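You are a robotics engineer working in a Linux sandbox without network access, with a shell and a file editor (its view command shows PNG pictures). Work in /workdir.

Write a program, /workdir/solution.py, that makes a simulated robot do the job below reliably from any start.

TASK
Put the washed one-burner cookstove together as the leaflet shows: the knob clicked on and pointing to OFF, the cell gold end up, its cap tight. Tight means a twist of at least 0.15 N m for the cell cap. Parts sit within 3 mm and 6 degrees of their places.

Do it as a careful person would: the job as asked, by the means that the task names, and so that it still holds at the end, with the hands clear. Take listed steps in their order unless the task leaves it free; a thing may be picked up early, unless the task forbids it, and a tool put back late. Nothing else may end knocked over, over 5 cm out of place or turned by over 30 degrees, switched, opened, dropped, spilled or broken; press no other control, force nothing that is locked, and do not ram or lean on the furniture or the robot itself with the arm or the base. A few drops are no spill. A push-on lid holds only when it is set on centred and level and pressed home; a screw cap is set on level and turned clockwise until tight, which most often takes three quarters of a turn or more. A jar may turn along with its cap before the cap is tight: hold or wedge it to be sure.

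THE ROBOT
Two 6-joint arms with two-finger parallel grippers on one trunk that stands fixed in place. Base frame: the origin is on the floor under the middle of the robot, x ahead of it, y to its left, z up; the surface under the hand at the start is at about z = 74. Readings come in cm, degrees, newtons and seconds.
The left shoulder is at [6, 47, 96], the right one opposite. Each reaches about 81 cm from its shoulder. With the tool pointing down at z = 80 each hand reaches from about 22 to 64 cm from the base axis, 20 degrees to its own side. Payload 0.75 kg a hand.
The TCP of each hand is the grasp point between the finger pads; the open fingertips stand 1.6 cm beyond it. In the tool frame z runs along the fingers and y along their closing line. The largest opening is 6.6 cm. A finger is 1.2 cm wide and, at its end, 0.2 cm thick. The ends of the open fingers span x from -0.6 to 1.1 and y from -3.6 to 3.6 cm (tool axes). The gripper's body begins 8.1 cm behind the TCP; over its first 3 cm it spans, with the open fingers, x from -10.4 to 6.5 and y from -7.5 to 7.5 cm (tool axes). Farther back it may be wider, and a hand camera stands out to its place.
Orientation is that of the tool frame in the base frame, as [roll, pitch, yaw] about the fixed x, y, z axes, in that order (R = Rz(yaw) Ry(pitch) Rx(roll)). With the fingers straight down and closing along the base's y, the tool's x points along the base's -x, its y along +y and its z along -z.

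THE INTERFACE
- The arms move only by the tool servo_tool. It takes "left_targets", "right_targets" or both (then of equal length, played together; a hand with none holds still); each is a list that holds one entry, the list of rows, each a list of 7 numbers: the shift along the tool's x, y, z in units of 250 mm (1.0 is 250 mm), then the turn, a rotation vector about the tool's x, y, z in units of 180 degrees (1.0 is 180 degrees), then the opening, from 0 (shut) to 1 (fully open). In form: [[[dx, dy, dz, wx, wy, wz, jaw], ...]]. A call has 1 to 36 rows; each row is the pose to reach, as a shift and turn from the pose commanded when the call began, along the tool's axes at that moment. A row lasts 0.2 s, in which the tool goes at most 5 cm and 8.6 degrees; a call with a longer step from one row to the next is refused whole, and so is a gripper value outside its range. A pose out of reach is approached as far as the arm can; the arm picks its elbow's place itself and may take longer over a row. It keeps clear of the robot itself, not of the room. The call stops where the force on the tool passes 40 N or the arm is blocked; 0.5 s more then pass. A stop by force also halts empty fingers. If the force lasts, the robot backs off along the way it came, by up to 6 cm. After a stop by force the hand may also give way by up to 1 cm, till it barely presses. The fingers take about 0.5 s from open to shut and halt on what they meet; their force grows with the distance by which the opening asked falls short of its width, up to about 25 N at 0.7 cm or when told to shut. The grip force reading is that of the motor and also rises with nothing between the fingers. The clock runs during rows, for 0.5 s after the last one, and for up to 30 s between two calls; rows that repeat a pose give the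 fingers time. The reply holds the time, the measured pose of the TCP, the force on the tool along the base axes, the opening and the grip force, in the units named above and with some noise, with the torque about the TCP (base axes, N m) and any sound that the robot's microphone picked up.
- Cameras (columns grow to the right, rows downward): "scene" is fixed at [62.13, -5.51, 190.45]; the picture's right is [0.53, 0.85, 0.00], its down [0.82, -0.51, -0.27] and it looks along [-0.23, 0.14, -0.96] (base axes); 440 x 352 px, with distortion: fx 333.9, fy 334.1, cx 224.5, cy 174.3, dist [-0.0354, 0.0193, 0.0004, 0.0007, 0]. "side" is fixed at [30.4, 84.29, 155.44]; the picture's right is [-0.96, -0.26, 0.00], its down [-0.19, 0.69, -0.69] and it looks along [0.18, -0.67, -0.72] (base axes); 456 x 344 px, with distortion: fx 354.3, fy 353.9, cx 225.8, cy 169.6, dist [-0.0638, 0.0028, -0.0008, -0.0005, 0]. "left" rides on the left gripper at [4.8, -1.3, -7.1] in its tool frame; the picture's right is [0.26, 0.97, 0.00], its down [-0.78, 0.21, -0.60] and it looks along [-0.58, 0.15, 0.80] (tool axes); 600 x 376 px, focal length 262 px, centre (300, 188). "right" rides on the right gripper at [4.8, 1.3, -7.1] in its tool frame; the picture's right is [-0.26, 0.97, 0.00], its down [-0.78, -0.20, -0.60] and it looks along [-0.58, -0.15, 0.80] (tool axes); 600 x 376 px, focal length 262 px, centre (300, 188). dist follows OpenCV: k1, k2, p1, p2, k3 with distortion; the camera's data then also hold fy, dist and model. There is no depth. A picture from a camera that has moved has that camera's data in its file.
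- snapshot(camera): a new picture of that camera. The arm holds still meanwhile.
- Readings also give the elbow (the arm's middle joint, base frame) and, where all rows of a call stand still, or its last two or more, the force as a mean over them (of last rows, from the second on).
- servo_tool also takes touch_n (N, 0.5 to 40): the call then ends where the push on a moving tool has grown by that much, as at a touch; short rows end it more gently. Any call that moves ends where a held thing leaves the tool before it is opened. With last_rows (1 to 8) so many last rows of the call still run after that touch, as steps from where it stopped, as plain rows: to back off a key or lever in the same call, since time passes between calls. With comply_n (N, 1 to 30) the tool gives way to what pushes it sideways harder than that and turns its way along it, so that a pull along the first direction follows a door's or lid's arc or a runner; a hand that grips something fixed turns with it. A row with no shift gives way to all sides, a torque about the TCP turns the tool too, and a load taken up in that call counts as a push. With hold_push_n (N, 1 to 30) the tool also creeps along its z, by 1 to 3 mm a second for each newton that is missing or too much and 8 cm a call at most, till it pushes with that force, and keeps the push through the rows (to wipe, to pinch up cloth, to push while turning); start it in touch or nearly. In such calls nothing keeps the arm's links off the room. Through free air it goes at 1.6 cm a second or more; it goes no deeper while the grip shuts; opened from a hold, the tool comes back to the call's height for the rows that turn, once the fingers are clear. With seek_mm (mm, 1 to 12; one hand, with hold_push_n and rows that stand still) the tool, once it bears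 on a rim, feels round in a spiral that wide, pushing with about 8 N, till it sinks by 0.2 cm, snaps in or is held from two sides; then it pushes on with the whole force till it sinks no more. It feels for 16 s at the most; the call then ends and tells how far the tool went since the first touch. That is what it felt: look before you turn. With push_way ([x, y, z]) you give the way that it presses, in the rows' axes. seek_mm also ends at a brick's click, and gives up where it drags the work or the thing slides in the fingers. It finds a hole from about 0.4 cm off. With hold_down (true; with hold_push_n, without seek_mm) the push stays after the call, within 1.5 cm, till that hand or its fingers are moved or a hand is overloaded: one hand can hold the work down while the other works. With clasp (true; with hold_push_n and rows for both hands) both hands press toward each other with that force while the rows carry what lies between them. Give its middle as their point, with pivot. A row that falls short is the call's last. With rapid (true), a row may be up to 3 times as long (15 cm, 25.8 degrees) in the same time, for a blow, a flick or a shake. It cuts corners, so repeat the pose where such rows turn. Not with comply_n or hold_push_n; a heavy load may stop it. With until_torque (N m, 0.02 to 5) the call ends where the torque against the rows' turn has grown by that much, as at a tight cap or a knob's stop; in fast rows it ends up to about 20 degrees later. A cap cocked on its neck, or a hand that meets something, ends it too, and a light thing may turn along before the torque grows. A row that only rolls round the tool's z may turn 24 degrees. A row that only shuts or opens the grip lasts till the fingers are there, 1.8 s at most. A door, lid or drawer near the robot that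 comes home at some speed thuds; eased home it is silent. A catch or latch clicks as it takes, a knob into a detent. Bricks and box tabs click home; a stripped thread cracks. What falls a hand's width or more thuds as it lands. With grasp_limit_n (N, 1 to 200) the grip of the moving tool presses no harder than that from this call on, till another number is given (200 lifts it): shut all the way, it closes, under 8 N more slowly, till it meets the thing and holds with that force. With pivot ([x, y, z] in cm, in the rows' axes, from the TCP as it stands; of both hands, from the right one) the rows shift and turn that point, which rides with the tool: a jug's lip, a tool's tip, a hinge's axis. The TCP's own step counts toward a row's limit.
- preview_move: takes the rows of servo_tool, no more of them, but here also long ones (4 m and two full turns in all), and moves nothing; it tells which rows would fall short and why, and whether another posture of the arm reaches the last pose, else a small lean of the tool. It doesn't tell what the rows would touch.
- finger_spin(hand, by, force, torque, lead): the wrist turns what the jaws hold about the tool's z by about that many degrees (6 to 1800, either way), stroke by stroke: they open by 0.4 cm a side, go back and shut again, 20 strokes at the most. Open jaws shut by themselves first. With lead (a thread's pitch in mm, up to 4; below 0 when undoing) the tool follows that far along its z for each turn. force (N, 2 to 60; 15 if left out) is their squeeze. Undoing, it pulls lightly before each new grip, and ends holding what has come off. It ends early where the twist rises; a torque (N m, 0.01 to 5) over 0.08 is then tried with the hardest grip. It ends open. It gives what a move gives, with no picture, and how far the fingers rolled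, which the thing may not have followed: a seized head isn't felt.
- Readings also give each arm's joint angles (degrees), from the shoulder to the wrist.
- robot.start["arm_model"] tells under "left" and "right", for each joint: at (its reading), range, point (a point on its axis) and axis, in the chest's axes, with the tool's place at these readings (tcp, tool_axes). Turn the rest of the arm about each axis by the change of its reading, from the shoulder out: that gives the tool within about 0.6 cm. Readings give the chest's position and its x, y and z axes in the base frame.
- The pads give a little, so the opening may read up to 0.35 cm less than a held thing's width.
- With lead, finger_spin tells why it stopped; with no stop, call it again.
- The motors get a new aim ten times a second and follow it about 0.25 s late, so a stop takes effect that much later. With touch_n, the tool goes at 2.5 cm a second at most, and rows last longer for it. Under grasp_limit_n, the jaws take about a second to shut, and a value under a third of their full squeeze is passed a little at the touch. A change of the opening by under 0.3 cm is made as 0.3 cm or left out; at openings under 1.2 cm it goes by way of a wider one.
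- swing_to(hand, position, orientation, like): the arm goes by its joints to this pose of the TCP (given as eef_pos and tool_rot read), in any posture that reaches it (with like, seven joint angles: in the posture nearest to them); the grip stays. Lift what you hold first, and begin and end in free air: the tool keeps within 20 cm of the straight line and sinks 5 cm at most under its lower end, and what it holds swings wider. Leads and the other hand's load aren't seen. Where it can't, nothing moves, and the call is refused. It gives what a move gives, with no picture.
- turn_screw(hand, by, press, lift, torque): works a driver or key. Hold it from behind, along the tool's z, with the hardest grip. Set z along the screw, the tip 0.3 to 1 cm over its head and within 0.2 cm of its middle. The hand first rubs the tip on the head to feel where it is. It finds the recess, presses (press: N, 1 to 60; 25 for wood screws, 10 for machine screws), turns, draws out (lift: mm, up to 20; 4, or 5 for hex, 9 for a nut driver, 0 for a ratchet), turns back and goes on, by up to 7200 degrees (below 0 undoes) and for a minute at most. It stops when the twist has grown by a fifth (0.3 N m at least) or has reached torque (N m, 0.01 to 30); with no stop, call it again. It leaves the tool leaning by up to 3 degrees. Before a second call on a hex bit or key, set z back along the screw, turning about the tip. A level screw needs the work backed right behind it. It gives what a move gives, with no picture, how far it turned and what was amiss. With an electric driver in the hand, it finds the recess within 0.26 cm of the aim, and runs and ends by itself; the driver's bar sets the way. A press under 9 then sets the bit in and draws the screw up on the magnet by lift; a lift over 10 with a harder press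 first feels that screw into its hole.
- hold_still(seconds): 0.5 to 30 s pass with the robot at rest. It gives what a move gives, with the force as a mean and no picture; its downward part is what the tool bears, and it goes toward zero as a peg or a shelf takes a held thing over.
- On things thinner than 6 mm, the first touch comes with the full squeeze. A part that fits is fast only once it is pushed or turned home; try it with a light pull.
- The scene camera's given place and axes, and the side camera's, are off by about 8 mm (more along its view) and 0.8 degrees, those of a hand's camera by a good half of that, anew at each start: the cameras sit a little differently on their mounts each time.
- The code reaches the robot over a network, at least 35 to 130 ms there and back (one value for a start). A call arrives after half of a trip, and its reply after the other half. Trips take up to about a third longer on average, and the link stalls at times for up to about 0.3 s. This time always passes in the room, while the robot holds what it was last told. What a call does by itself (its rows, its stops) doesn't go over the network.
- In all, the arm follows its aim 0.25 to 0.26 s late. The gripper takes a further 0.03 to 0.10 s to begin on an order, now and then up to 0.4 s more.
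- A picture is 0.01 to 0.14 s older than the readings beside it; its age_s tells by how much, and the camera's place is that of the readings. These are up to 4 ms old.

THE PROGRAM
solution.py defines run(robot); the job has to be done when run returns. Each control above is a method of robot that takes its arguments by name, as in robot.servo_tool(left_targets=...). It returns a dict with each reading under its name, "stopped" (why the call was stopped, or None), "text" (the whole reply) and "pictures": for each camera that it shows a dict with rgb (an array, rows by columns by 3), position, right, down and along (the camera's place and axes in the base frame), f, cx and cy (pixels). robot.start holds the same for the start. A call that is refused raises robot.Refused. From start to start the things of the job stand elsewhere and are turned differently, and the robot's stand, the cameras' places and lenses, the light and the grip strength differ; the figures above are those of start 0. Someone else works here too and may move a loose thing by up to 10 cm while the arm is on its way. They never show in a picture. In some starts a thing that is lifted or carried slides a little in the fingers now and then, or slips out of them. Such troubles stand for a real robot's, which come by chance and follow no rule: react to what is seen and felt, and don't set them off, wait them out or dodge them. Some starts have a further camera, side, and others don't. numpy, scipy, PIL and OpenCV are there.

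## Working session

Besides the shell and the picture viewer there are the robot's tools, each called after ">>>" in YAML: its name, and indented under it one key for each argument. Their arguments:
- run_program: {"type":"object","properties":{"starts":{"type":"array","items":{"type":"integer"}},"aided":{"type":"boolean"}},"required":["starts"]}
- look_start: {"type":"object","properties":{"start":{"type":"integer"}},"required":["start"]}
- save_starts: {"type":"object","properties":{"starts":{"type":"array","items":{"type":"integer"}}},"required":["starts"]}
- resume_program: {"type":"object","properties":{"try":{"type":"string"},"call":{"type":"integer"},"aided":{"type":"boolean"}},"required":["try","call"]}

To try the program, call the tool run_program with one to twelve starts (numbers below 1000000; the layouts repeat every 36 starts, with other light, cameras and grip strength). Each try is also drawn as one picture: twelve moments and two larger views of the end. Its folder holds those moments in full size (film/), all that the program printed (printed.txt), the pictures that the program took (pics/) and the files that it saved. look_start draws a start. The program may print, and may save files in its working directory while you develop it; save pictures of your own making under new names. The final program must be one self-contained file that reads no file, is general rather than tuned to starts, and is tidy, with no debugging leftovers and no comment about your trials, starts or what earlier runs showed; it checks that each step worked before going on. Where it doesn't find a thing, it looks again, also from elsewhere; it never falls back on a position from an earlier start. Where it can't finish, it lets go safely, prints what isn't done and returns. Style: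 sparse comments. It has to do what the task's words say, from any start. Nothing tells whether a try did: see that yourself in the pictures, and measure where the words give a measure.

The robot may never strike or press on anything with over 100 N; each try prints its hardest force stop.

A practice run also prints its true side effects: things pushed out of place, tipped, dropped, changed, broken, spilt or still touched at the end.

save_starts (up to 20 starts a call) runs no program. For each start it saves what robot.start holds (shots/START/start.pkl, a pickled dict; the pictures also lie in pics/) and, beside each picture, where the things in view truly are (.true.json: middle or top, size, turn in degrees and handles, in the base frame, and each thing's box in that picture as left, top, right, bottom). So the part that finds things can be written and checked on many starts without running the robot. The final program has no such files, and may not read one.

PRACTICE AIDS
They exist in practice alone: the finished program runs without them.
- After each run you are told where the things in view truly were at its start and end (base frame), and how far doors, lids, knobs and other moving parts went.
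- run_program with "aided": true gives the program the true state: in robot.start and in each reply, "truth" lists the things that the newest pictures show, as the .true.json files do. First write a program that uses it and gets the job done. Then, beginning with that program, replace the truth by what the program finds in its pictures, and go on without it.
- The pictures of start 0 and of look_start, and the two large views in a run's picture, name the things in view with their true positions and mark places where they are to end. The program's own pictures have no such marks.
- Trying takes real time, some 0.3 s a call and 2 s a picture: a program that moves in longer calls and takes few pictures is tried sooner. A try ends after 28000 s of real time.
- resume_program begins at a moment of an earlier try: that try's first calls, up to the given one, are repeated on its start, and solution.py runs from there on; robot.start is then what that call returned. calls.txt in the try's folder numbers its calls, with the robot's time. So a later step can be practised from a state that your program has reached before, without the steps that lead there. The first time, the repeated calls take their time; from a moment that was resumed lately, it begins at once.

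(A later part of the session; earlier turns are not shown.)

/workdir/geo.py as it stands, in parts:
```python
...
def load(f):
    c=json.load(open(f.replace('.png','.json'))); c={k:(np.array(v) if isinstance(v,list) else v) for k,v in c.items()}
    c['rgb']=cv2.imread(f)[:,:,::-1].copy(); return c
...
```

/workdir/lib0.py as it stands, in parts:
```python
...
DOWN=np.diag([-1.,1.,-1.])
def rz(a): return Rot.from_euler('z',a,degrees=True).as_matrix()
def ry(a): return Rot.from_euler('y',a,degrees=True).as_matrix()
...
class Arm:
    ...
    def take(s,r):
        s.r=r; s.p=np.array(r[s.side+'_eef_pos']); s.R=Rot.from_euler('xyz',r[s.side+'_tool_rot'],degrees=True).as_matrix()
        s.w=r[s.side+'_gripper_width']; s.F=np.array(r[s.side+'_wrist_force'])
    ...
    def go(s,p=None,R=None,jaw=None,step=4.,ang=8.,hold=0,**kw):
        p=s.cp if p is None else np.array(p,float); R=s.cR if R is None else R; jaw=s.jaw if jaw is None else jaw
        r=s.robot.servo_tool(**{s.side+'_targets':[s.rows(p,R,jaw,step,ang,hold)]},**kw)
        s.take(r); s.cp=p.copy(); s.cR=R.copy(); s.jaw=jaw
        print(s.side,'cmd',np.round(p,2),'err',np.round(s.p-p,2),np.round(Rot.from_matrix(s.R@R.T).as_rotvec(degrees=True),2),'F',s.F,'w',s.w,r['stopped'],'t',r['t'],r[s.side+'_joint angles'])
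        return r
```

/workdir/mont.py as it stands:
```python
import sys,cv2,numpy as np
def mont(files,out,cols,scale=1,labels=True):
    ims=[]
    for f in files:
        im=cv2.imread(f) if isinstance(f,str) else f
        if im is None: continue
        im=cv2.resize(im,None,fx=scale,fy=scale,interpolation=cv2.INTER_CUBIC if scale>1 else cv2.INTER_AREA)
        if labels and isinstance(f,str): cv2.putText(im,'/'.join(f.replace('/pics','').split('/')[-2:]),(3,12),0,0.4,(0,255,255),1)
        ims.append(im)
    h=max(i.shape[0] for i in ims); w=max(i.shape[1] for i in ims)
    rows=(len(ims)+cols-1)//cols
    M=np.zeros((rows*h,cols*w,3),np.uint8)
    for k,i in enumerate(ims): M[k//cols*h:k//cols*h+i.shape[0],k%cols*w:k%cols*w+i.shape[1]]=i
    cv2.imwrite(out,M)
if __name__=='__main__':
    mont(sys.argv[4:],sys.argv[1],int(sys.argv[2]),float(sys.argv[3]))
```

```bash
cd /workdir && cat >> lib0.py <<'E'
def ik(side,p,R):
    s=-1 if side=='left' else 1
    w=np.array(p)-19.97*R[:,2]-np.array([6,-47*s,96.])
    phi=np.degrees(np.arctan2(w[1],w[0])); d=np.linalg.norm(w)
    a,b=30.585,30.0
    if d>a+b-0.2: return None,d
    pol=np.degrees(np.arctan2(np.hypot(w[0],w[1]),w[2]))
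    u=pol-np.degrees(np.arccos((a*a+d*d-b*b)/(2*a*d))); f=pol+np.degrees(np.arccos((b*b+d*d-a*a)/(2*b*d)))
    W=(rz(phi)@ry(f)).T@R
    e=Rot.from_matrix(W).as_euler('ZYZ',degrees=True)
    return np.array([s*phi,u-11.225,0,f-u+11.225,s*e[0],e[1],s*e[2]]),d
def lean(az,tilt,spin=0):
    return rz(az)@ry(-tilt)@rz(spin)@DOWN
E
cat > t1.py <<'E'
def plan():
    BL,BR,TR,TL=map(np.array,[(80.1,42.7,74),(68.6,2.5,74),(82.6,-1.9,101),(93.9,38.1,101.7)])
    n=np.cross(BR-BL,TL-BL); n/=np.linalg.norm(n); n*=-np.sign(n[0])
    out=[]
    for v in [0.72,0.45,0.17]:
        row=[]
        for u in [0.14,0.38,0.62,0.86]:
            P=BL+u*(BR-BL)+v*(TL-BL)
            best=None
            for az in range(-50,21,5):
              for tilt in range(35,80,5):
                R=lean(az,tilt)
                for dist in range(14,40):
                    d=R@np.array([-0.38,0.12,0.92]); d/=np.linalg.norm(d)
                    p=P-d*dist-R@np.array([4.8,-1.3,-7.1])
                    q,dd=ik('left',p,R)
                    if q is None or dd>59.5 or (p-BL)@n<6 or p[2]<(91 if p[1]<35 else 88) or q[5]<15: continue
                    if (p+R@np.array([-10.4,0,-8])-BL)@n<4: continue
                    sc=dist/np.sqrt(-d@n)
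                    if best is None or sc<best[0]: best=(sc,p,R,az,tilt,dist)
                    break
            row.append(best)
        out+=row if v!=0.45 else row[::-1]
    return out
def run(robot):
    L=Arm(robot,'left')
    for b in plan():
        L.go(b[1],b[2]); robot.snapshot(camera='left')
E
cat lib0.py t1.py > solution.py; python3 -c "
import solution as s
for b in s.plan(): print(b[0],b[1],b[3:])"
```

```text
16.137608431680366 [82.08738543 35.53993916 95.39145974] (-20, 70, 15)
15.771059427778814 [79.64361406 26.37373948 95.95814001] (-25, 65, 15)
16.205171119714624 [76.43637385 15.68471929 95.39145974] (-15, 70, 15)
17.40328087601859 [73.60287524  8.64673548 95.34914495] (-35, 70, 16)
19.04375749326389 [67.84636395  8.98115721 92.07478045] (-25, 45, 19)
17.039151441341374 [72.36944087 18.07114581 91.31308297] (-25, 45, 17)
17.039151441341374 [75.12944087 27.71914581 91.31308297] (-25, 45, 17)
15.13126214494721 [79.19863824 36.47720406 90.07057202] (-20, 50, 15)
24.04003059447191 [69.22433798 39.96949982 88.46875198] (-25, 35, 24)
26.041631757934457 [68.47771523 35.44814737 89.0030255 ] (-50, 35, 25)
29.04837030165356 [59.65945348 21.89934827 91.1401196 ] (-25, 35, 29)
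29.04837030165356 [56.89945348 12.25134827 91.1401196 ] (-25, 35, 29)
```

>>> run_program:
  starts: [0]

```text
start 0: the program ran to its end; ended at 20 s after 24 calls; force stops 0; side effects: none; picture: runs/005_start0/film.png
truly, at the start (base frame, cm): drip dish middle [55.5, -19.2, 76.0], turned 172.0 degrees; mixing tube middle [34.0, 27.5, 78.1], turned -90.0 degrees; brass burner ring middle [42.0, 47.7, 76.2], turned 82.0 degrees; burner top middle [29.0, 34.5, 76.1], turned 128.0 degrees; pan support middle [50.5, 34.0, 78.7], turned -90.0 degrees; knob collar middle [38.5, -12.0, 76.3], turned -90.0 degrees; igniter cell middle [38.7, -34.4, 76.5], turned 164.0 degrees; burner knob middle [28.9, -31.4, 76.6], turned -80.0 degrees; cell cap middle [41.4, -20.8, 76.4], turned 68.0 degrees; one-burner stove body middle [46.2, 6.8, 79.9], turned -90.0 degrees; burner parts board middle [45.0, 8.0, 75.7], turned -90.0 degrees
truly, at the end (base frame, cm): drip dish middle [55.5, -19.2, 76.0], turned 172.0 degrees; mixing tube middle [34.0, 27.5, 78.1], turned -90.0 degrees; brass burner ring middle [42.0, 47.7, 76.2], turned 82.0 degrees; burner top middle [29.0, 34.5, 76.1], turned 128.0 degrees; pan support middle [50.5, 34.0, 78.7], turned -90.0 degrees; knob collar middle [38.5, -12.0, 76.3], turned -90.0 degrees; igniter cell middle [38.7, -34.4, 76.5], turned 164.0 degrees; burner knob middle [28.9, -31.4, 76.6], turned -80.0 degrees; cell cap middle [41.4, -20.8, 76.4], turned 68.0 degrees; one-burner stove body middle [46.2, 6.8, 79.9], turned -90.0 degrees; burner parts board middle [45.0, 8.0, 75.7], turned -90.0 degrees; burner leaflet middle [83.9, 18.9, 87.3], turned -105.0 degrees
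left cmd [82.09 35.54 95.39] err [-0.15  0.07 -0.3 ] [-0.56  0.93  0.05] F [-13.8   0.2   2.2] w 6.6 None t 4.8 [4.8, 59.5, 0.0, 38.0, 46.7, 19.9, -49.7]
left cmd [79.64 26.37 95.96] err [-0.06  0.17 -1.98] [-0.51  1.64  0.26] F [-10.8   0.9  -2.2] w 6.6 None t 6.1 [12.6, 60.1, 0.0, 35.7, 29.0, 23.9, -31.4]
left cmd [76.44 15.68 95.39] err [ 0.17  0.06 -0.05] [-0.54  0.55  0.02] F [-11.6   9.2   2.1] w 6.6 None t 7.6 [26.6, 60.0, 0.0, 36.7, -37.9, 17.7, 41.3]
left cmd [73.6   8.65 95.35] err [ 0.12  0.29 -0.1 ] [0.11 0.16 0.3 ] F [-17.3   5.9   1.6] w 6.6 None t 8.9 [27.6, 61.5, 0.0, 34.1, 24.4, 16.2, -26.0]
left cmd [67.85  8.98 92.07] err [ 0.09  0.08 -1.42] [ 0.06  0.97 -0.25] F [-10.    6.6  -2. ] w 6.6 None t 10.4 [32.9, 59.5, 0.0, 32.5, -7.2, 44.4, 10.9]
left cmd [72.37 18.07 91.31] err [-0.47 -0.27 -2.79] [ 0.51  2.3  -0.09] F [21.1 -9.8 -1.4] w 6.6 None t 11.7 [23.5, 58.7, 0.0, 37.7, 2.2, 41.0, -2.6]
left cmd [75.13 27.72 91.31] err [-0.34 -0.24 -2.54] [-0.06  2.12 -0.  ] F [-7.8  1.8 -4.3] w 6.6 None t 12.9 [13.5, 56.9, 0.0, 40.8, 13.2, 40.7, -18.0]
left cmd [79.2  36.48 90.07] err [-0.38 -0.4  -0.2 ] [-0.8   1.03 -0.3 ] F [-18.8   0.9   1.3] w 6.6 None t 14.3 [5.3, 60.6, 0.0, 34.5, 19.6, 38.4, -24.8]
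left cmd [69.22 39.97 88.47] err [-0.45 -0.21 -2.42] [-0.89  1.62 -0.02] F [14.2 -1.3 -2.9] w 6.6 None t 15.7 [2.3, 43.6, 0.0, 67.9, 21.8, 39.2, -35.7]
left cmd [68.48 35.45 89.  ] err [-0.22  0.11 -0.42] [-0.61  0.56  0.43] F [-14.7   0.8  -0.9] w 6.6 None t 17.2 [2.7, 46.8, 0.0, 57.3, 31.4, 55.1, -60.2]
left cmd [59.66 21.9  91.14] err [ 0.06  0.04 -1.71] [-0.08  1.8   0.04] F [11.3 -4.9 -1.3] w 6.6 None t 18.9 [24.8, 31.8, 0.0, 82.3, 1.4, 32.5, -0.9]
left cmd [56.9  12.25 91.14] err [0.06 0.2  0.23] [-0.46 -0.01  0.01] F [-9.5  7.4 -0.9] w 6.6 None t 20.2 [36.1, 34.3, 0.0, 74.6, -10.1, 36.8, 17.4]
```

```bash
cd /workdir && python3 -c "
import cv2,glob,numpy as np
from mont import mont
fs=sorted(glob.glob('runs/005_start0/pics/*left.png'))[1:]
ims=[]
for f in fs:
    im=cv2.imread(f); M=cv2.getRotationMatrix2D((305,135),180+20,2.2); M[:,2]+=np.array([230-305,230-135])
    ims.append(cv2.warpAffine(im,M,(460,460),flags=cv2.INTER_CUBIC))
ims=ims[:4]+ims[4:8][::-1]+ims[8:]
mont(ims,'v/a.png',4)
"
```

```text
(no output)
```

View /workdir/v/a.png

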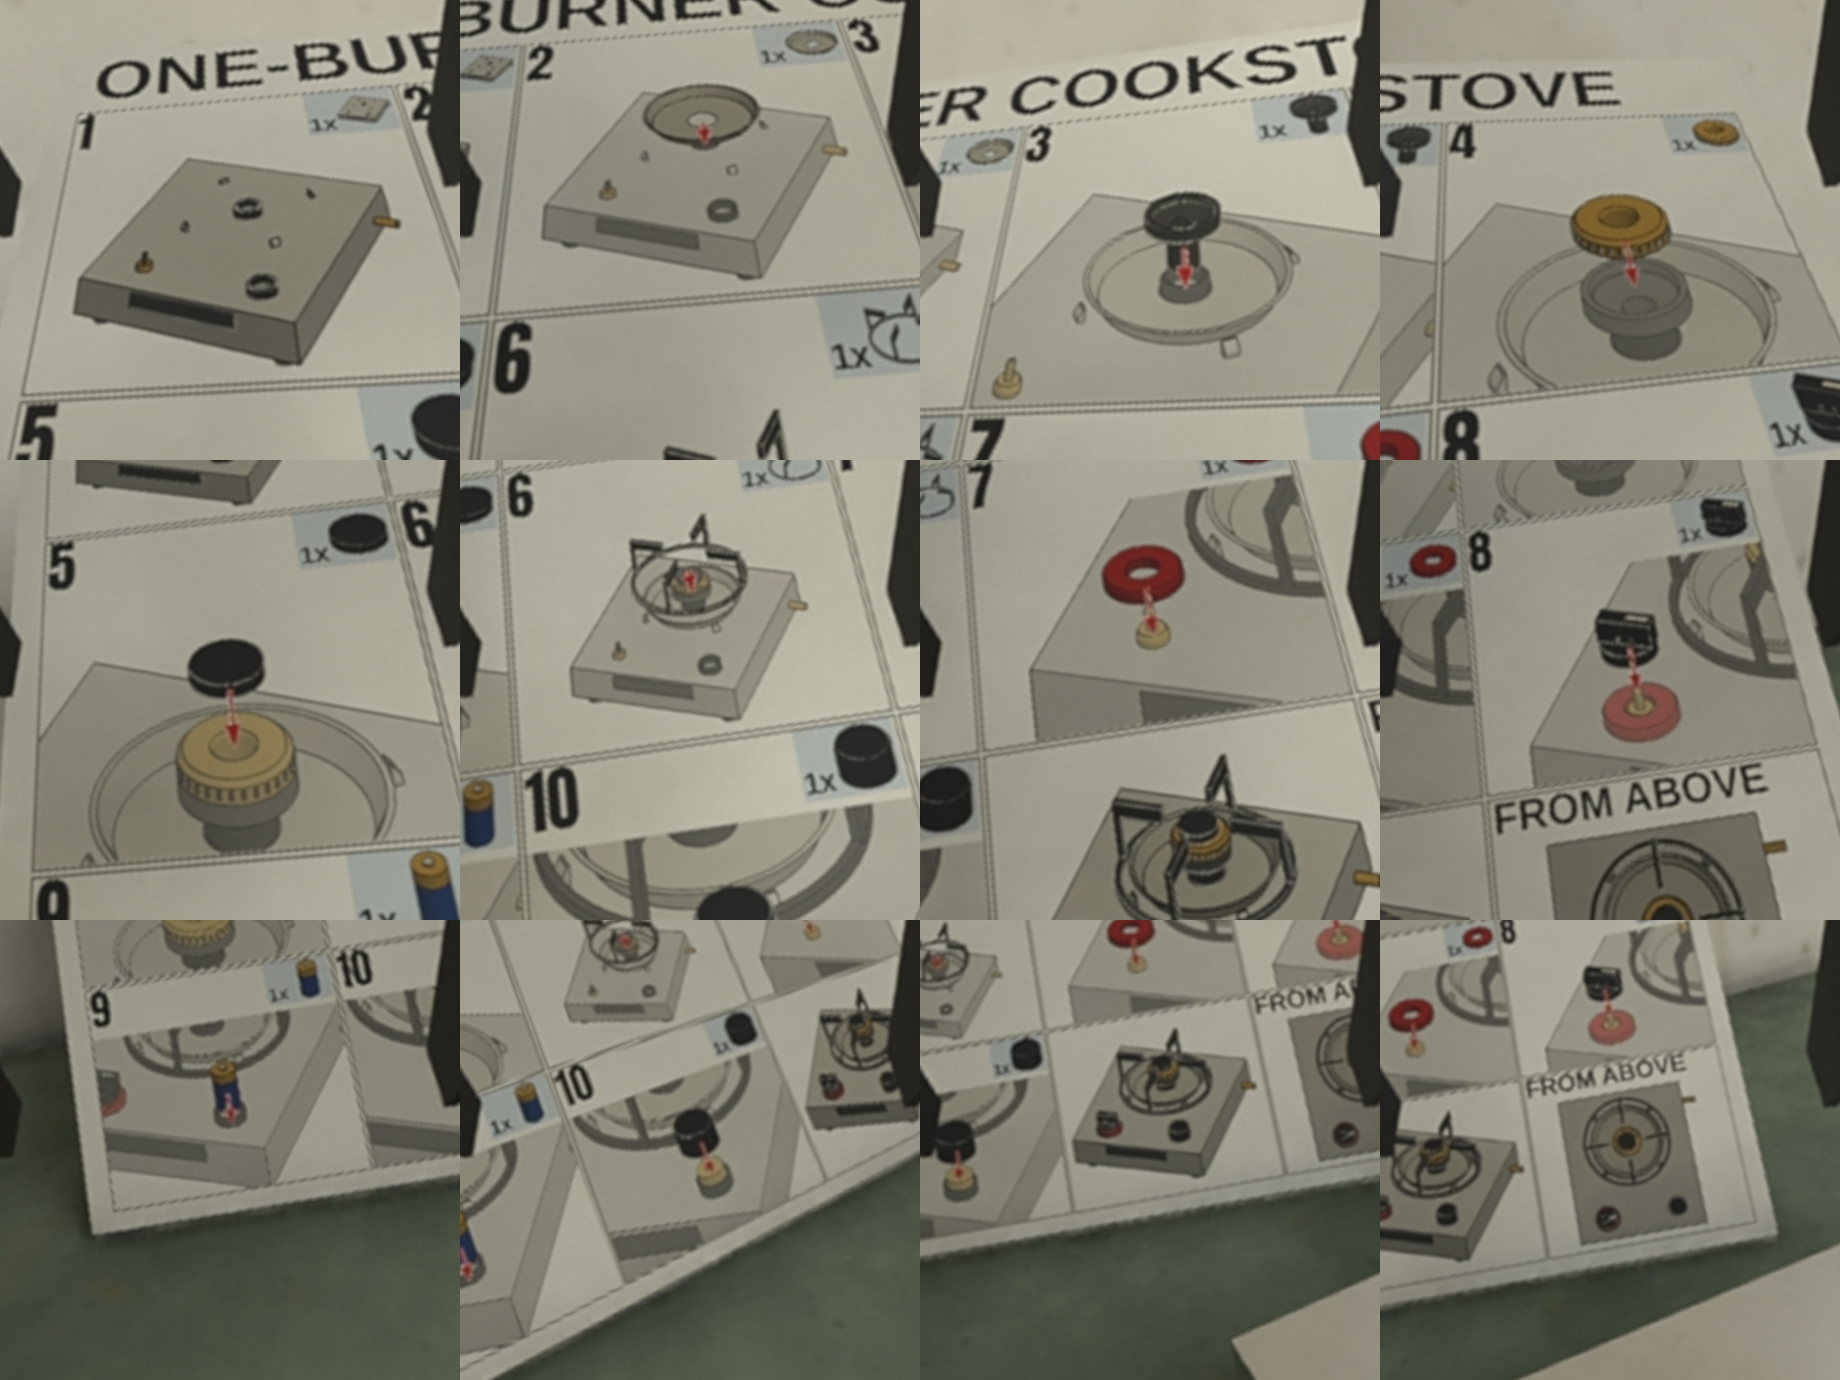

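```bash
cd /workdir && cat >> lib0.py <<'E'
def fk(side,q):
    s=-1 if side=='left' else 1
    B=rz(s*q[0]); z=np.array([0,0,1.])
    F=B@ry(q[1]+q[3]); R=F@rz(s*q[4])@ry(q[5])@rz(s*q[6])
    return np.array([6,-47*s,96.])+B@ry(q[1]+11.225)@z*30.585+F@z*30+R@z*19.97,R
E
cat > t1.py <<'E'
import builtins
def run(robot):
    global print
    log=[]
    print=lambda *a: None
    L=Arm(robot,'left')
    def rec(tag): log.append((tag,L.cp.copy(),L.cR.copy(),{k:v for k,v in L.r.items() if k.startswith('left') or k=='t'}))
    p0=np.array([49,8,95.]); R0=lean(-42,30)
    L.go(p0,R0); rec('go')
    L.go(p0,R0,hold=3); rec('hold')
    L.go(p0,R0,hold=10); rec('hold')
    q0,_=ik('left',p0,R0)
    for j in [0,1,3,4,5,6]:
        for d in [0.5,1,1.5,2,2.2,2.3,2.0,1.5,1,0.5,0,-0.5,-1,-1.2,-1.3,0]:
            q=q0.copy(); q[j]+=d
            L.go(*fk('left',q),hold=1); rec(f'j{j}')
    for k in range(3):
        L.go([35,30,100],lean(0,0,40)); rec('far')
        L.go([55,30,92],lean(-20,30,-20)); rec('far2')
        L.go(p0,R0); rec('back')
    pickle.dump(log,open('log.pkl','wb'))
E
cat lib0.py t1.py > solution.py
```

```text
(no output)
```

>>> run_program:
  starts: [0]
  aided: true

```text
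start 0: the program ran to its end; ended at 124 s after 108 calls; force stops 0; side effects: none; picture: runs/006_start0/film.png
truly, at the start (base frame, cm): drip dish middle [55.5, -19.2, 76.0], turned 172.0 degrees; mixing tube middle [34.0, 27.5, 78.1], turned -90.0 degrees; brass burner ring middle [42.0, 47.7, 76.2], turned 82.0 degrees; burner top middle [29.0, 34.5, 76.1], turned 128.0 degrees; pan support middle [50.5, 34.0, 78.7], turned -90.0 degrees; knob collar middle [38.5, -12.0, 76.3], turned -90.0 degrees; igniter cell middle [38.7, -34.4, 76.5], turned 164.0 degrees; burner knob middle [28.9, -31.4, 76.6], turned -80.0 degrees; cell cap middle [41.4, -20.8, 76.4], turned 68.0 degrees; one-burner stove body middle [46.2, 6.8, 79.9], turned -90.0 degrees; burner parts board middle [45.0, 8.0, 75.7], turned -90.0 degrees
truly, at the end (base frame, cm): drip dish middle [55.5, -19.2, 76.0], turned 172.0 degrees; mixing tube middle [34.0, 27.5, 78.1], turned -90.0 degrees; brass burner ring middle [42.0, 47.7, 76.2], turned 82.0 degrees; burner top middle [29.0, 34.5, 76.1], turned 128.0 degrees; pan support middle [50.5, 34.0, 78.7], turned -90.0 degrees; knob collar middle [38.5, -12.0, 76.3], turned -90.0 degrees; igniter cell middle [38.7, -34.4, 76.5], turned 164.0 degrees; burner knob middle [28.9, -31.4, 76.6], turned -80.0 degrees; cell cap middle [41.4, -20.8, 76.4], turned 68.0 degrees; one-burner stove body middle [46.2, 6.8, 79.9], turned -90.0 degrees; burner parts board middle [45.0, 8.0, 75.7], turned -90.0 degrees; burner leaflet middle [83.9, 18.9, 87.3], turned -105.0 degrees
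```

```bash
cd /workdir; cat > an1.py <<'E'
from lib0 import *
import sys,glob
np.set_printoptions(suppress=True,precision=2,linewidth=200)
log=pickle.load(open(sorted(glob.glob('runs/*/**/log.pkl',recursive=True))[-1],'rb'))
q0=None;last=None
for tag,p,R,r in log:
    qc,_=ik('left',p,R); qm,_=ik('left',r['left_eef_pos'],Rot.from_euler('xyz',r['left_tool_rot'],degrees=True).as_matrix())
    if q0 is None: q0=qc; print(q0)
    if tag[0]=='j':
        j=int(tag[1])
        if tag!=last: print('\n',tag,end=' ')
        print(f'{qc[j]-q0[j]:.1f}:{qm[j]-qc[j]:.2f}',end=' ')
    else: print('\n',tag,r['t'],qm-qc,np.array(r['left_eef_pos'])-p,r['left_wrist_force'],end='')
    last=tag
E
python3 an1.py
```

```text
[42.25 27.31  0.   77.43 -0.18 45.27  0.34]

 go 2.0 [ 0.1  -0.48  0.    0.42  0.22  0.66  0.28] [-0.38  0.14  0.09] [-8.1, 7.8, -1.1]
 hold 3.4 [ 0.08 -0.31  0.    0.33  0.02 -0.12  0.14] [-0.13  0.01  0.11] [-2.8, 3.0, 2.4]
 hold 6.2 [ 0.08 -0.31  0.    0.34  0.02 -0.14  0.14] [-0.13  0.01  0.1 ] [-2.3, 3.0, 1.5]
 j0 0.5:-0.19 1.0:-0.10 1.5:-0.14 2.0:-0.04 2.2:-0.25 2.3:-0.24 2.0:0.06 1.5:0.03 1.0:-0.12 0.5:-0.16 0.0:0.09 -0.5:0.06 -1.0:0.04 -1.2:0.18 -1.3:0.14 0.0:-0.16 
 j1 0.5:-0.67 1.0:-0.33 1.5:-0.39 2.0:-0.40 2.2:-0.36 2.3:-0.45 2.0:-0.16 1.5:0.38 1.0:0.86 0.5:1.38 -0.0:1.83 -0.5:1.82 -1.0:1.59 -1.2:1.72 -1.3:1.56 -0.0:0.23 
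 j3 0.5:-0.50 1.0:-0.73 1.5:-0.32 2.0:-0.33 2.2:-0.53 2.3:-0.24 2.0:0.06 1.5:0.42 1.0:0.09 0.5:-0.15 0.0:0.30 -0.5:-0.05 -1.0:-0.30 -1.2:0.02 -1.3:-0.30 0.0:-0.77 
 j4 0.5:-0.04 1.0:0.36 1.5:0.12 2.0:0.55 2.2:0.26 2.3:0.27 2.0:0.57 1.5:0.07 1.0:0.45 0.5:0.36 -0.0:0.46 -0.5:0.61 -1.0:0.11 -1.2:0.11 -1.3:0.21 -0.0:0.34 
 j5 0.5:-0.12 1.0:-0.21 1.5:-0.32 2.0:-0.42 2.2:0.08 2.3:-0.02 2.0:0.28 1.5:0.63 1.0:0.77 0.5:0.37 0.0:0.21 -0.5:0.14 -1.0:0.68 -1.2:0.33 -1.3:0.43 0.0:0.16 
 j6 0.5:-0.57 1.0:-0.02 1.5:0.01 2.0:0.14 2.2:0.02 2.3:-0.11 2.0:0.19 1.5:0.34 1.0:0.31 0.5:0.47 0.0:-0.13 -0.5:0.02 -1.0:0.32 -1.2:0.52 -1.3:0.62 0.0:-0.35 
 far 103.9 [-0.04  1.03  0.   -0.86  0.19 -0.1  -0.58] [ 0.41 -0.29 -0.17] [7.5, -4.5, 0.6]
 far2 106.7 [-0.03 -0.51  0.    0.68  0.83  0.44 -0.35] [-0.48  0.02 -0.05] [-7.6, 2.0, 0.1]
 back 108.7 [-0.16 -0.05  0.   -0.01  0.04  0.06 -0.25] [0.09 0.12 0.05] [-8.1, 8.2, -1.6]
 far 111.5 [ 0.18  0.98  0.   -0.45  0.17 -0.69 -0.56] [ 0.36 -0.4  -0.35] [7.0, -4.4, 1.5]
 far2 114.3 [ 0.14 -0.94  0.    0.84  0.39  0.42  0.13] [-0.55 -0.03  0.24] [-8.5, 2.2, -0.6]
 back 116.1 [-0.   -0.7   0.    1.27  0.07 -0.77  0.03] [-0.24  0.2  -0.02] [-8.5, 8.2, -1.2]
 far 119.0 [-0.2   1.17  0.   -0.41  0.32 -0.74 -0.87] [ 0.46 -0.26 -0.48] [5.5, -4.5, 0.0]
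 far2 121.8 [-0.07 -1.07  0.    1.09  0.84  0.47 -0.46] [-0.65  0.11  0.19] [-8.5, 2.1, 0.8]
 back 123.6 [-0.06 -0.88  0.    1.09  0.11 -0.31 -0.04] [-0.25  0.27  0.2 ] [-8.0, 7.6, -2.1]
```

```bash
cd /workdir && cat > t1.py <<'E'
import builtins
def run(robot):
    global print
    log=[]
    print=lambda *a: None
    L=Arm(robot,'left')
    def rec(tag): log.append((tag,L.cp.copy(),L.cR.copy(),{k:v for k,v in L.r.items() if k.startswith('left') or k=='t'}))
    def path(qs):
        rows=[]
        for q in qs:
            p,R=fk('left',q)
            rows.append([float(x) for x in [*(L.cR.T@(p-L.cp)/25),*(Rot.from_matrix(L.cR.T@R).as_rotvec(degrees=True)/180),1]])
        L.take(robot.servo_tool(left_targets=[rows])); L.cp,L.cR=p,R
    p0=np.array([49,8,92.]); R0=lean(-42,30)
    q0,_=ik('left',p0,R0)
    up=np.array([0,0,1.])
    L.go(p0+8*up,R0); rec('go')
    L.go(p0,R0); rec('down')
    for k in range(6): L.take(robot.hold_still(seconds=0.5)); rec('hs')
    for k in range(3): L.go(); rec('still')
    L.go(p0+4*up,R0); rec('up')
    for k in range(4): L.take(robot.hold_still(seconds=0.5)); rec('hs')
    for k in range(3): L.go(); rec('still')
    for k in range(8): L.go(p0+(3.5-k*.5)*up,R0,step=0.1); rec('slowdown')
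    rng=np.random.default_rng(0)
    A=np.array([0.7,1.5,0,1.5,1.5,1.5,1.5])
    for per in [1,2]:
      for k in range(6):
        q=q0+rng.uniform(-1,1,7); q[2]=0; q[1]-=2
        n=10*per
        path([q+A*(1-i/n)*(-1)**(i//per) for i in range(n+1)]); rec(f'dither{per}')
    pickle.dump(log,open('log.pkl','wb'))
E
cat lib0.py t1.py > solution.py
```

```text
(no output)
```

>>> run_program:
  starts: [0]
  aided: true

```text
start 0: the program crashed; ended at 33 s after 28 calls; force stops 0; side effects: none; picture: runs/007_start0/film.png
truly, at the start (base frame, cm): drip dish middle [55.5, -19.2, 76.0], turned 172.0 degrees; mixing tube middle [34.0, 27.5, 78.1], turned -90.0 degrees; brass burner ring middle [42.0, 47.7, 76.2], turned 82.0 degrees; burner top middle [29.0, 34.5, 76.1], turned 128.0 degrees; pan support middle [50.5, 34.0, 78.7], turned -90.0 degrees; knob collar middle [38.5, -12.0, 76.3], turned -90.0 degrees; igniter cell middle [38.7, -34.4, 76.5], turned 164.0 degrees; burner knob middle [28.9, -31.4, 76.6], turned -80.0 degrees; cell cap middle [41.4, -20.8, 76.4], turned 68.0 degrees; one-burner stove body middle [46.2, 6.8, 79.9], turned -90.0 degrees; burner parts board middle [45.0, 8.0, 75.7], turned -90.0 degrees
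truly, at the end (base frame, cm): drip dish middle [55.5, -19.2, 76.0], turned 172.0 degrees; mixing tube middle [34.0, 27.5, 78.1], turned -90.0 degrees; brass burner ring middle [42.0, 47.7, 76.2], turned 82.0 degrees; burner top middle [29.0, 34.5, 76.1], turned 128.0 degrees; pan support middle [50.5, 34.0, 78.7], turned -90.0 degrees; knob collar middle [38.5, -12.0, 76.3], turned -90.0 degrees; igniter cell middle [38.7, -34.4, 76.5], turned 164.0 degrees; burner knob middle [28.9, -31.4, 76.6], turned -80.0 degrees; cell cap middle [41.4, -20.8, 76.4], turned 68.0 degrees; one-burner stove body middle [46.2, 6.8, 79.9], turned -90.0 degrees; burner parts board middle [45.0, 8.0, 75.7], turned -90.0 degrees; burner leaflet middle [83.9, 18.9, 87.3], turned -105.0 degrees
Traceback (most recent call last):
  File "solution.py", line 72, in run
    path([q+A*(1-i/n)*(-1)**(i//per) for i in range(n+1)]); rec(f'dither{per}')
    ~~~~^^^^^^^^^^^^^^^^^^^^^^^^^^^^^^^^^^^^^^^^^^^^^^^^^^
  File "solution.py", line 54, in path
    L.take(robot.servo_tool(left_targets=[rows])); L.cp,L.cR=p,R
           ~~~~~~~~~~~~~~~~^^^^^^^^^^^^^^^^^^^^^
Refused: row 2 steps farther than a row can; nothing moved
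```

```bash
cd /workdir; python3 an1.py
```

```text
[42.25 27.31  0.   77.43 -0.18 45.27  0.34]

 go 2.0 [ 0.1  -0.48  0.    0.42  0.22  0.66  0.28] [-0.38  0.14  0.09] [-8.1, 7.8, -1.1]
 hold 3.4 [ 0.08 -0.31  0.    0.33  0.02 -0.12  0.14] [-0.13  0.01  0.11] [-2.8, 3.0, 2.4]
 hold 6.2 [ 0.08 -0.31  0.    0.34  0.02 -0.14  0.14] [-0.13  0.01  0.1 ] [-2.3, 3.0, 1.5]
 j0 0.5:-0.19 1.0:-0.10 1.5:-0.14 2.0:-0.04 2.2:-0.25 2.3:-0.24 2.0:0.06 1.5:0.03 1.0:-0.12 0.5:-0.16 0.0:0.09 -0.5:0.06 -1.0:0.04 -1.2:0.18 -1.3:0.14 0.0:-0.16 
 j1 0.5:-0.67 1.0:-0.33 1.5:-0.39 2.0:-0.40 2.2:-0.36 2.3:-0.45 2.0:-0.16 1.5:0.38 1.0:0.86 0.5:1.38 -0.0:1.83 -0.5:1.82 -1.0:1.59 -1.2:1.72 -1.3:1.56 -0.0:0.23 
 j3 0.5:-0.50 1.0:-0.73 1.5:-0.32 2.0:-0.33 2.2:-0.53 2.3:-0.24 2.0:0.06 1.5:0.42 1.0:0.09 0.5:-0.15 0.0:0.30 -0.5:-0.05 -1.0:-0.30 -1.2:0.02 -1.3:-0.30 0.0:-0.77 
 j4 0.5:-0.04 1.0:0.36 1.5:0.12 2.0:0.55 2.2:0.26 2.3:0.27 2.0:0.57 1.5:0.07 1.0:0.45 0.5:0.36 -0.0:0.46 -0.5:0.61 -1.0:0.11 -1.2:0.11 -1.3:0.21 -0.0:0.34 
 j5 0.5:-0.12 1.0:-0.21 1.5:-0.32 2.0:-0.42 2.2:0.08 2.3:-0.02 2.0:0.28 1.5:0.63 1.0:0.77 0.5:0.37 0.0:0.21 -0.5:0.14 -1.0:0.68 -1.2:0.33 -1.3:0.43 0.0:0.16 
 j6 0.5:-0.57 1.0:-0.02 1.5:0.01 2.0:0.14 2.2:0.02 2.3:-0.11 2.0:0.19 1.5:0.34 1.0:0.31 0.5:0.47 0.0:-0.13 -0.5:0.02 -1.0:0.32 -1.2:0.52 -1.3:0.62 0.0:-0.35 
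 far 103.9 [-0.04  1.03  0.   -0.86  0.19 -0.1  -0.58] [ 0.41 -0.29 -0.17] [7.5, -4.5, 0.6]
 far2 106.7 [-0.03 -0.51  0.    0.68  0.83  0.44 -0.35] [-0.48  0.02 -0.05] [-7.6, 2.0, 0.1]
 back 108.7 [-0.16 -0.05  0.   -0.01  0.04  0.06 -0.25] [0.09 0.12 0.05] [-8.1, 8.2, -1.6]
 far 111.5 [ 0.18  0.98  0.   -0.45  0.17 -0.69 -0.56] [ 0.36 -0.4  -0.35] [7.0, -4.4, 1.5]
 far2 114.3 [ 0.14 -0.94  0.    0.84  0.39  0.42  0.13] [-0.55 -0.03  0.24] [-8.5, 2.2, -0.6]
 back 116.1 [-0.   -0.7   0.    1.27  0.07 -0.77  0.03] [-0.24  0.2  -0.02] [-8.5, 8.2, -1.2]
 far 119.0 [-0.2   1.17  0.   -0.41  0.32 -0.74 -0.87] [ 0.46 -0.26 -0.48] [5.5, -4.5, 0.0]
 far2 121.8 [-0.07 -1.07  0.    1.09  0.84  0.47 -0.46] [-0.65  0.11  0.19] [-8.5, 2.1, 0.8]
 back 123.6 [-0.06 -0.88  0.    1.09  0.11 -0.31 -0.04] [-0.25  0.27  0.2 ] [-8.0, 7.6, -2.1]
```

```bash
cd /workdir && sed -i 's/A=np.array(\[0.7,1.5,0,1.5,1.5,1.5,1.5\])/A=np.array([0.5,1.4,0,-1.2,1.2,1.2,1.2])/' t1.py && cat lib0.py t1.py > solution.py
```

```text
(no output)
```

>>> run_program:
  starts: [0]
  aided: true

```text
start 0: the program ran to its end; ended at 78 s after 39 calls; force stops 0; side effects: none; picture: runs/008_start0/film.png
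truly, at the start (base frame, cm): drip dish middle [55.5, -19.2, 76.0], turned 172.0 degrees; mixing tube middle [34.0, 27.5, 78.1], turned -90.0 degrees; brass burner ring middle [42.0, 47.7, 76.2], turned 82.0 degrees; burner top middle [29.0, 34.5, 76.1], turned 128.0 degrees; pan support middle [50.5, 34.0, 78.7], turned -90.0 degrees; knob collar middle [38.5, -12.0, 76.3], turned -90.0 degrees; igniter cell middle [38.7, -34.4, 76.5], turned 164.0 degrees; burner knob middle [28.9, -31.4, 76.6], turned -80.0 degrees; cell cap middle [41.4, -20.8, 76.4], turned 68.0 degrees; one-burner stove body middle [46.2, 6.8, 79.9], turned -90.0 degrees; burner parts board middle [45.0, 8.0, 75.7], turned -90.0 degrees
truly, at the end (base frame, cm): drip dish middle [55.5, -19.2, 76.0], turned 172.0 degrees; mixing tube middle [34.0, 27.5, 78.1], turned -90.0 degrees; brass burner ring middle [42.0, 47.7, 76.2], turned 82.0 degrees; burner top middle [29.0, 34.5, 76.1], turned 128.0 degrees; pan support middle [50.5, 34.0, 78.7], turned -90.0 degrees; knob collar middle [38.5, -12.0, 76.3], turned -90.0 degrees; igniter cell middle [38.7, -34.4, 76.5], turned 164.0 degrees; burner knob middle [28.9, -31.4, 76.6], turned -80.0 degrees; cell cap middle [41.4, -20.8, 76.4], turned 68.0 degrees; one-burner stove body middle [46.2, 6.8, 79.9], turned -90.0 degrees; burner parts board middle [45.0, 8.0, 75.7], turned -90.0 degrees; burner leaflet middle [83.9, 18.9, 87.3], turned -105.0 degrees
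```

```bash
cd /workdir; python3 an1.py
```

```text
[42.25 25.39  0.   70.83 -0.16 53.77  0.31]

 go 2.2 [ 0.2  -0.5   0.    0.71 -0.12  0.19  0.42] [-0.37  0.11 -0.02] [-8.8, 8.1, -2.1]
 down 3.2 [ 0.15 -0.47  0.   -0.78 -0.04  0.75  0.24] [ 0.03 -0.22  0.87] [1.3, -1.1, 4.3]
 hs 4.2 [ 0.12 -0.4   0.   -0.62  0.13  0.42  0.08] [ 0.04 -0.24  0.75] [2.0, -1.2, 3.9]
 hs 5.3 [ 0.12 -0.4   0.   -0.62  0.13  0.42  0.08] [ 0.04 -0.24  0.75] [1.4, -2.3, 4.0]
 hs 6.4 [ 0.12 -0.4   0.   -0.62  0.13  0.42  0.08] [ 0.04 -0.24  0.75] [3.0, -2.6, 4.7]
 hs 7.5 [ 0.12 -0.4   0.   -0.62  0.13  0.42  0.08] [ 0.04 -0.24  0.75] [1.6, -1.6, 4.3]
 hs 8.6 [ 0.12 -0.4   0.   -0.62  0.13  0.42  0.08] [ 0.04 -0.24  0.75] [1.8, -2.1, 4.8]
 hs 9.7 [ 0.12 -0.4   0.   -0.62  0.13  0.42  0.08] [ 0.04 -0.24  0.75] [1.3, -2.2, 4.0]
 still 10.5 [ 0.12 -0.4   0.   -0.62  0.13  0.42  0.08] [ 0.04 -0.24  0.75] [2.4, -1.8, 4.8]
 still 11.3 [ 0.12 -0.4   0.   -0.62  0.13  0.42  0.08] [ 0.04 -0.24  0.75] [0.9, -2.4, 3.8]
 still 12.3 [ 0.12 -0.4   0.   -0.62  0.13  0.42  0.08] [ 0.04 -0.24  0.75] [2.3, -1.6, 3.8]
 up 13.1 [ 0.15  1.89  0.    0.4  -0.02 -0.28  0.24] [-0.19 -0.03 -2.13] [-0.1, 0.5, -4.9]
 hs 14.2 [ 0.16  1.85  0.    0.25 -0.02  0.    0.25] [-0.21 -0.02 -2.04] [-0.8, 1.3, -4.8]
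 hs 15.3 [ 0.16  1.85  0.    0.25 -0.02  0.    0.25] [-0.21 -0.02 -2.04] [-0.4, 0.7, -5.1]
 hs 16.3 [ 0.16  1.85  0.    0.25 -0.02  0.    0.25] [-0.21 -0.02 -2.04] [-1.0, 1.0, -5.1]
 hs 17.4 [ 0.16  1.85  0.    0.25 -0.02  0.    0.25] [-0.21 -0.02 -2.04] [-0.6, 1.7, -5.7]
 still 18.2 [ 0.16  1.85  0.    0.25 -0.02  0.    0.25] [-0.21 -0.02 -2.04] [-1.3, 1.1, -6.1]
 still 19.0 [ 0.16  1.85  0.    0.25 -0.02  0.    0.25] [-0.21 -0.02 -2.04] [-1.2, 1.4, -5.4]
 still 19.8 [ 0.16  1.85  0.    0.25 -0.02  0.    0.25] [-0.21 -0.02 -2.04] [-0.6, 1.9, -6.3]
 slowdown 21.4 [ 0.17  1.52  0.   -0.41 -0.03  0.48  0.26] [-0.11 -0.12 -1.35] [8.9, -6.3, -0.1]
 slowdown 23.0 [ 0.11  1.19  0.   -0.42  0.    0.44  0.18] [-0.06 -0.1  -0.99] [6.9, -6.5, 1.1]
 slowdown 24.6 [ 0.08  0.96  0.   -0.45  0.02  0.39  0.14] [-0.02 -0.1  -0.74] [6.9, -7.1, 1.8]
 slowdown 26.1 [ 0.1   0.74  0.   -0.34  0.01  0.4   0.17] [-0.07 -0.08 -0.59] [6.2, -6.9, 1.5]
 slowdown 27.7 [ 0.05  0.4   0.   -0.17  0.04  0.36  0.1 ] [-0.08 -0.01 -0.36] [6.7, -4.8, 2.4]
 slowdown 29.3 [ 0.09  0.07  0.   -0.37  0.01  0.4   0.16] [-0.03 -0.1   0.11] [3.5, -3.5, 1.4]
 slowdown 30.9 [ 0.07 -0.24  0.   -0.41  0.03  0.55  0.12] [-0.02 -0.08  0.42] [1.9, -1.5, 1.7]
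 slowdown 32.5 [ 0.09 -0.56  0.   -0.25  0.    0.41  0.16] [-0.04 -0.09  0.66] [3.0, -2.2, 4.0]
 dither1 35.3 [-0.05  1.18  0.   -0.03  0.46  0.35 -0.41] [-0.13  0.04 -1.24] [-2.3, 2.3, -4.6]
 dither1 38.1 [-0.02  0.6   0.    0.04  0.43  0.41 -0.09] [-0.18  0.06 -0.7 ] [-3.0, 2.1, -3.1]
 dither1 40.9 [ 0.01  1.13  0.    0.2   0.31 -0.11 -0.21] [-0.12  0.01 -1.26] [3.1, -1.4, -1.6]
 dither1 43.7 [ 0.09  0.13  0.    0.22  0.05 -0.12  0.06] [-0.12 -0.02 -0.26] [-0.8, 1.6, -1.0]
 dither1 46.5 [-0.11  0.32  0.    0.18  0.16  0.09 -0.17] [-0.04  0.14 -0.46] [2.8, -3.2, 0.8]
 dither1 49.3 [ 0.06  0.63  0.    0.02  0.38 -0.03 -0.17] [-0.12 -0.09 -0.64] [4.5, -4.4, 0.4]
 dither2 54.1 [-0.1   0.75  0.   -0.06  0.11  0.   -0.05] [ 0.05  0.06 -0.71] [1.3, -1.3, -0.1]
 dither2 58.8 [-0.14  0.45  0.    0.01  0.25  0.12 -0.18] [ 0.    0.11 -0.49] [-0.6, 0.9, -2.3]
 dither2 63.6 [-0.03  0.54  0.    0.14  0.31  0.22  0.11] [-0.14  0.07 -0.69] [0.2, -0.3, -1.2]
 dither2 68.4 [ 0.04  0.75  0.    0.15  0.03 -0.03  0.08] [-0.09  0.02 -0.86] [1.0, -0.5, -1.1]
 dither2 73.2 [-0.13  0.71  0.   -0.07  0.6   0.05 -0.49] [-0.02  0.01 -0.68] [-0.1, -0.6, -2.0]
 dither2 78.0 [-0.01  0.63  0.    0.22  0.41 -0.12 -0.3 ] [-0.13  0.01 -0.76] [2.1, -2.3, -1.3]
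```

```bash
cd /workdir && cat > t1.py <<'E'
V={'left':[
 ((34,27.5,81),[(-35,0,4),(-35,35,5),(-70,60,6)]),
 ((29,34.5,77),[(-30,0,4),(-30,35,4),(-10,55,5)]),
 ((42,47.7,77),[(0,0,4),(0,35,5),(-20,55,6)]),
 ((50.5,34,80),[(-15,0,8),(-15,30,12),(-60,55,14)]),
 ((35.5,15,84),[(-45,0,3),(0,0,3),(-45,30,3),(-30,55,3)]),
 ((49.5,8,84),[(-42,10,4),(-42,35,4),(-42,60,4)]),
 ((45,8,83),[(-42,0,16),(0,0,18)])],
 'right':[
 ((28.9,-31.4,78),[(35,0,4),(35,35,4),(70,30,4)]),
 ((38.7,-34.4,79),[(20,0,4),(40,35,4)]),
 ((41.4,-20.8,77.5),[(35,0,4),(20,35,4),(20,50,5)]),
 ((38.5,-12,77),[(45,0,5),(45,35,5),(50,55,5)]),
 ((55.5,-19.2,77),[(30,0,8),(30,30,8),(50,55,10)]),
 ((35.5,1.5,84),[(58,0,3),(58,30,4),(58,60,4)]),
 ((45,8,83),[(55,20,16),(0,0,18)])]}
def views(side):
    for P,vs in V[side]:
        for az,t,d in vs:
            R=lean(az,t); p=np.array(P)-R@np.array([0.3*d*0,0,d])
            q,dd=ik(side,p,R)
            if q is None or q[5]<5: print('skip',P,az,t,q); continue
            yield p,R
def run(robot):
    log=[]
    for side in ['left','right']:
        A=Arm(robot,side)
        if side=='left':
            B=Arm(robot,'right'); B.go([30,-35,100],DOWN)
        else: A=B
        for p,R in views(side):
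            z=max(p[2],A.cp[2])+4
            A.go([*A.cp[:2],z]); A.go([*p[:2],z],R); A.go(p,R,hold=2)
            s=robot.snapshot(camera=side)
            log.append(dict(side=side,pic=s['pictures'][side],r={k:v for k,v in A.r.items() if k.startswith(side)}))
        A.go([*A.cp[:2],102]); A.go([30,40 if side=='left' else -40,102],DOWN)
    pickle.dump(log,open('log.pkl','wb'))
E
cat lib0.py t1.py | sed "s/^        print(s.side,'cmd'.*/        pass/" > solution.py; python3 -c "
import solution as s
for side in ['left','right']: print(len(list(s.views(side))))"
```

```text
skip (34, 27.5, 81) -35 35 [  34.74917158   -5.28434146    0.          151.61153311  173.81147999
    1.3347088  -174.01861306]
skip (45, 8, 83) 0 0 None
19
skip (38.5, -12, 77) 45 35 [ 48.02899641  20.66920141   0.         124.12702542 -82.08957575
   1.75350854  84.56788572]
skip (45, 8, 83) 0 0 None
17
```

>>> run_program:
  starts: [0]
  aided: true

```text
start 0: the program ran to its end; ended at 155 s after 149 calls; force stops 0; side effects: none; picture: runs/009_start0/film.png
truly, at the start (base frame, cm): drip dish middle [55.5, -19.2, 76.0], turned 172.0 degrees; mixing tube middle [34.0, 27.5, 78.1], turned -90.0 degrees; brass burner ring middle [42.0, 47.7, 76.2], turned 82.0 degrees; burner top middle [29.0, 34.5, 76.1], turned 128.0 degrees; pan support middle [50.5, 34.0, 78.7], turned -90.0 degrees; knob collar middle [38.5, -12.0, 76.3], turned -90.0 degrees; igniter cell middle [38.7, -34.4, 76.5], turned 164.0 degrees; burner knob middle [28.9, -31.4, 76.6], turned -80.0 degrees; cell cap middle [41.4, -20.8, 76.4], turned 68.0 degrees; one-burner stove body middle [46.2, 6.8, 79.9], turned -90.0 degrees; burner parts board middle [45.0, 8.0, 75.7], turned -90.0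 degrees
truly, at the end (base frame, cm): drip dish middle [55.5, -19.2, 76.0], turned 172.0 degrees; mixing tube middle [34.0, 27.5, 78.1], turned -90.0 degrees; brass burner ring middle [42.0, 47.7, 76.2], turned 82.0 degrees; burner top middle [29.0, 34.5, 76.1], turned 128.0 degrees; pan support middle [50.5, 34.0, 78.7], turned -90.0 degrees; knob collar middle [38.5, -12.0, 76.3], turned -90.0 degrees; igniter cell middle [38.7, -34.4, 76.5], turned 164.0 degrees; burner knob middle [28.9, -31.4, 76.6], turned -80.0 degrees; cell cap middle [41.4, -20.8, 76.4], turned 68.0 degrees; one-burner stove body middle [46.2, 6.8, 79.9], turned -90.0 degrees; burner parts board middle [45.0, 8.0, 75.7], turned -90.0 degrees
skip (34, 27.5, 81) -35 35 [  34.74917158   -5.28434146    0.          151.61153311  173.81147999
    1.3347088  -174.01861306]
skip (45, 8, 83) 0 0 None
skip (38.5, -12, 77) 45 35 [ 48.02899641  20.66920141   0.         124.12702542 -82.08957575
   1.75350854  84.56788572]
skip (45, 8, 83) 0 0 None
```

```bash
cd /workdir; ls runs/009_start0; python3 -c "
import cv2,glob,numpy as np,pickle
from mont import mont
log=pickle.load(open(glob.glob('runs/009_start0/**/log.pkl',recursive=True)[0],'rb'))
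ims=[]
for i,l in enumerate(log):
    im=l['pic']['rgb'][:,:,::-1][0:230,160:460].copy(); cv2.putText(im,str(i),(3,14),0,.5,(0,255,255)); ims.append(im)
mont(ims[:19],'v/a.png',5,1.2); mont(ims[19:],'v/b.png',5,1.2)
"
```

```text
calls.txt
film
film.png
log.pkl
pics
printed.txt
solution.py
```

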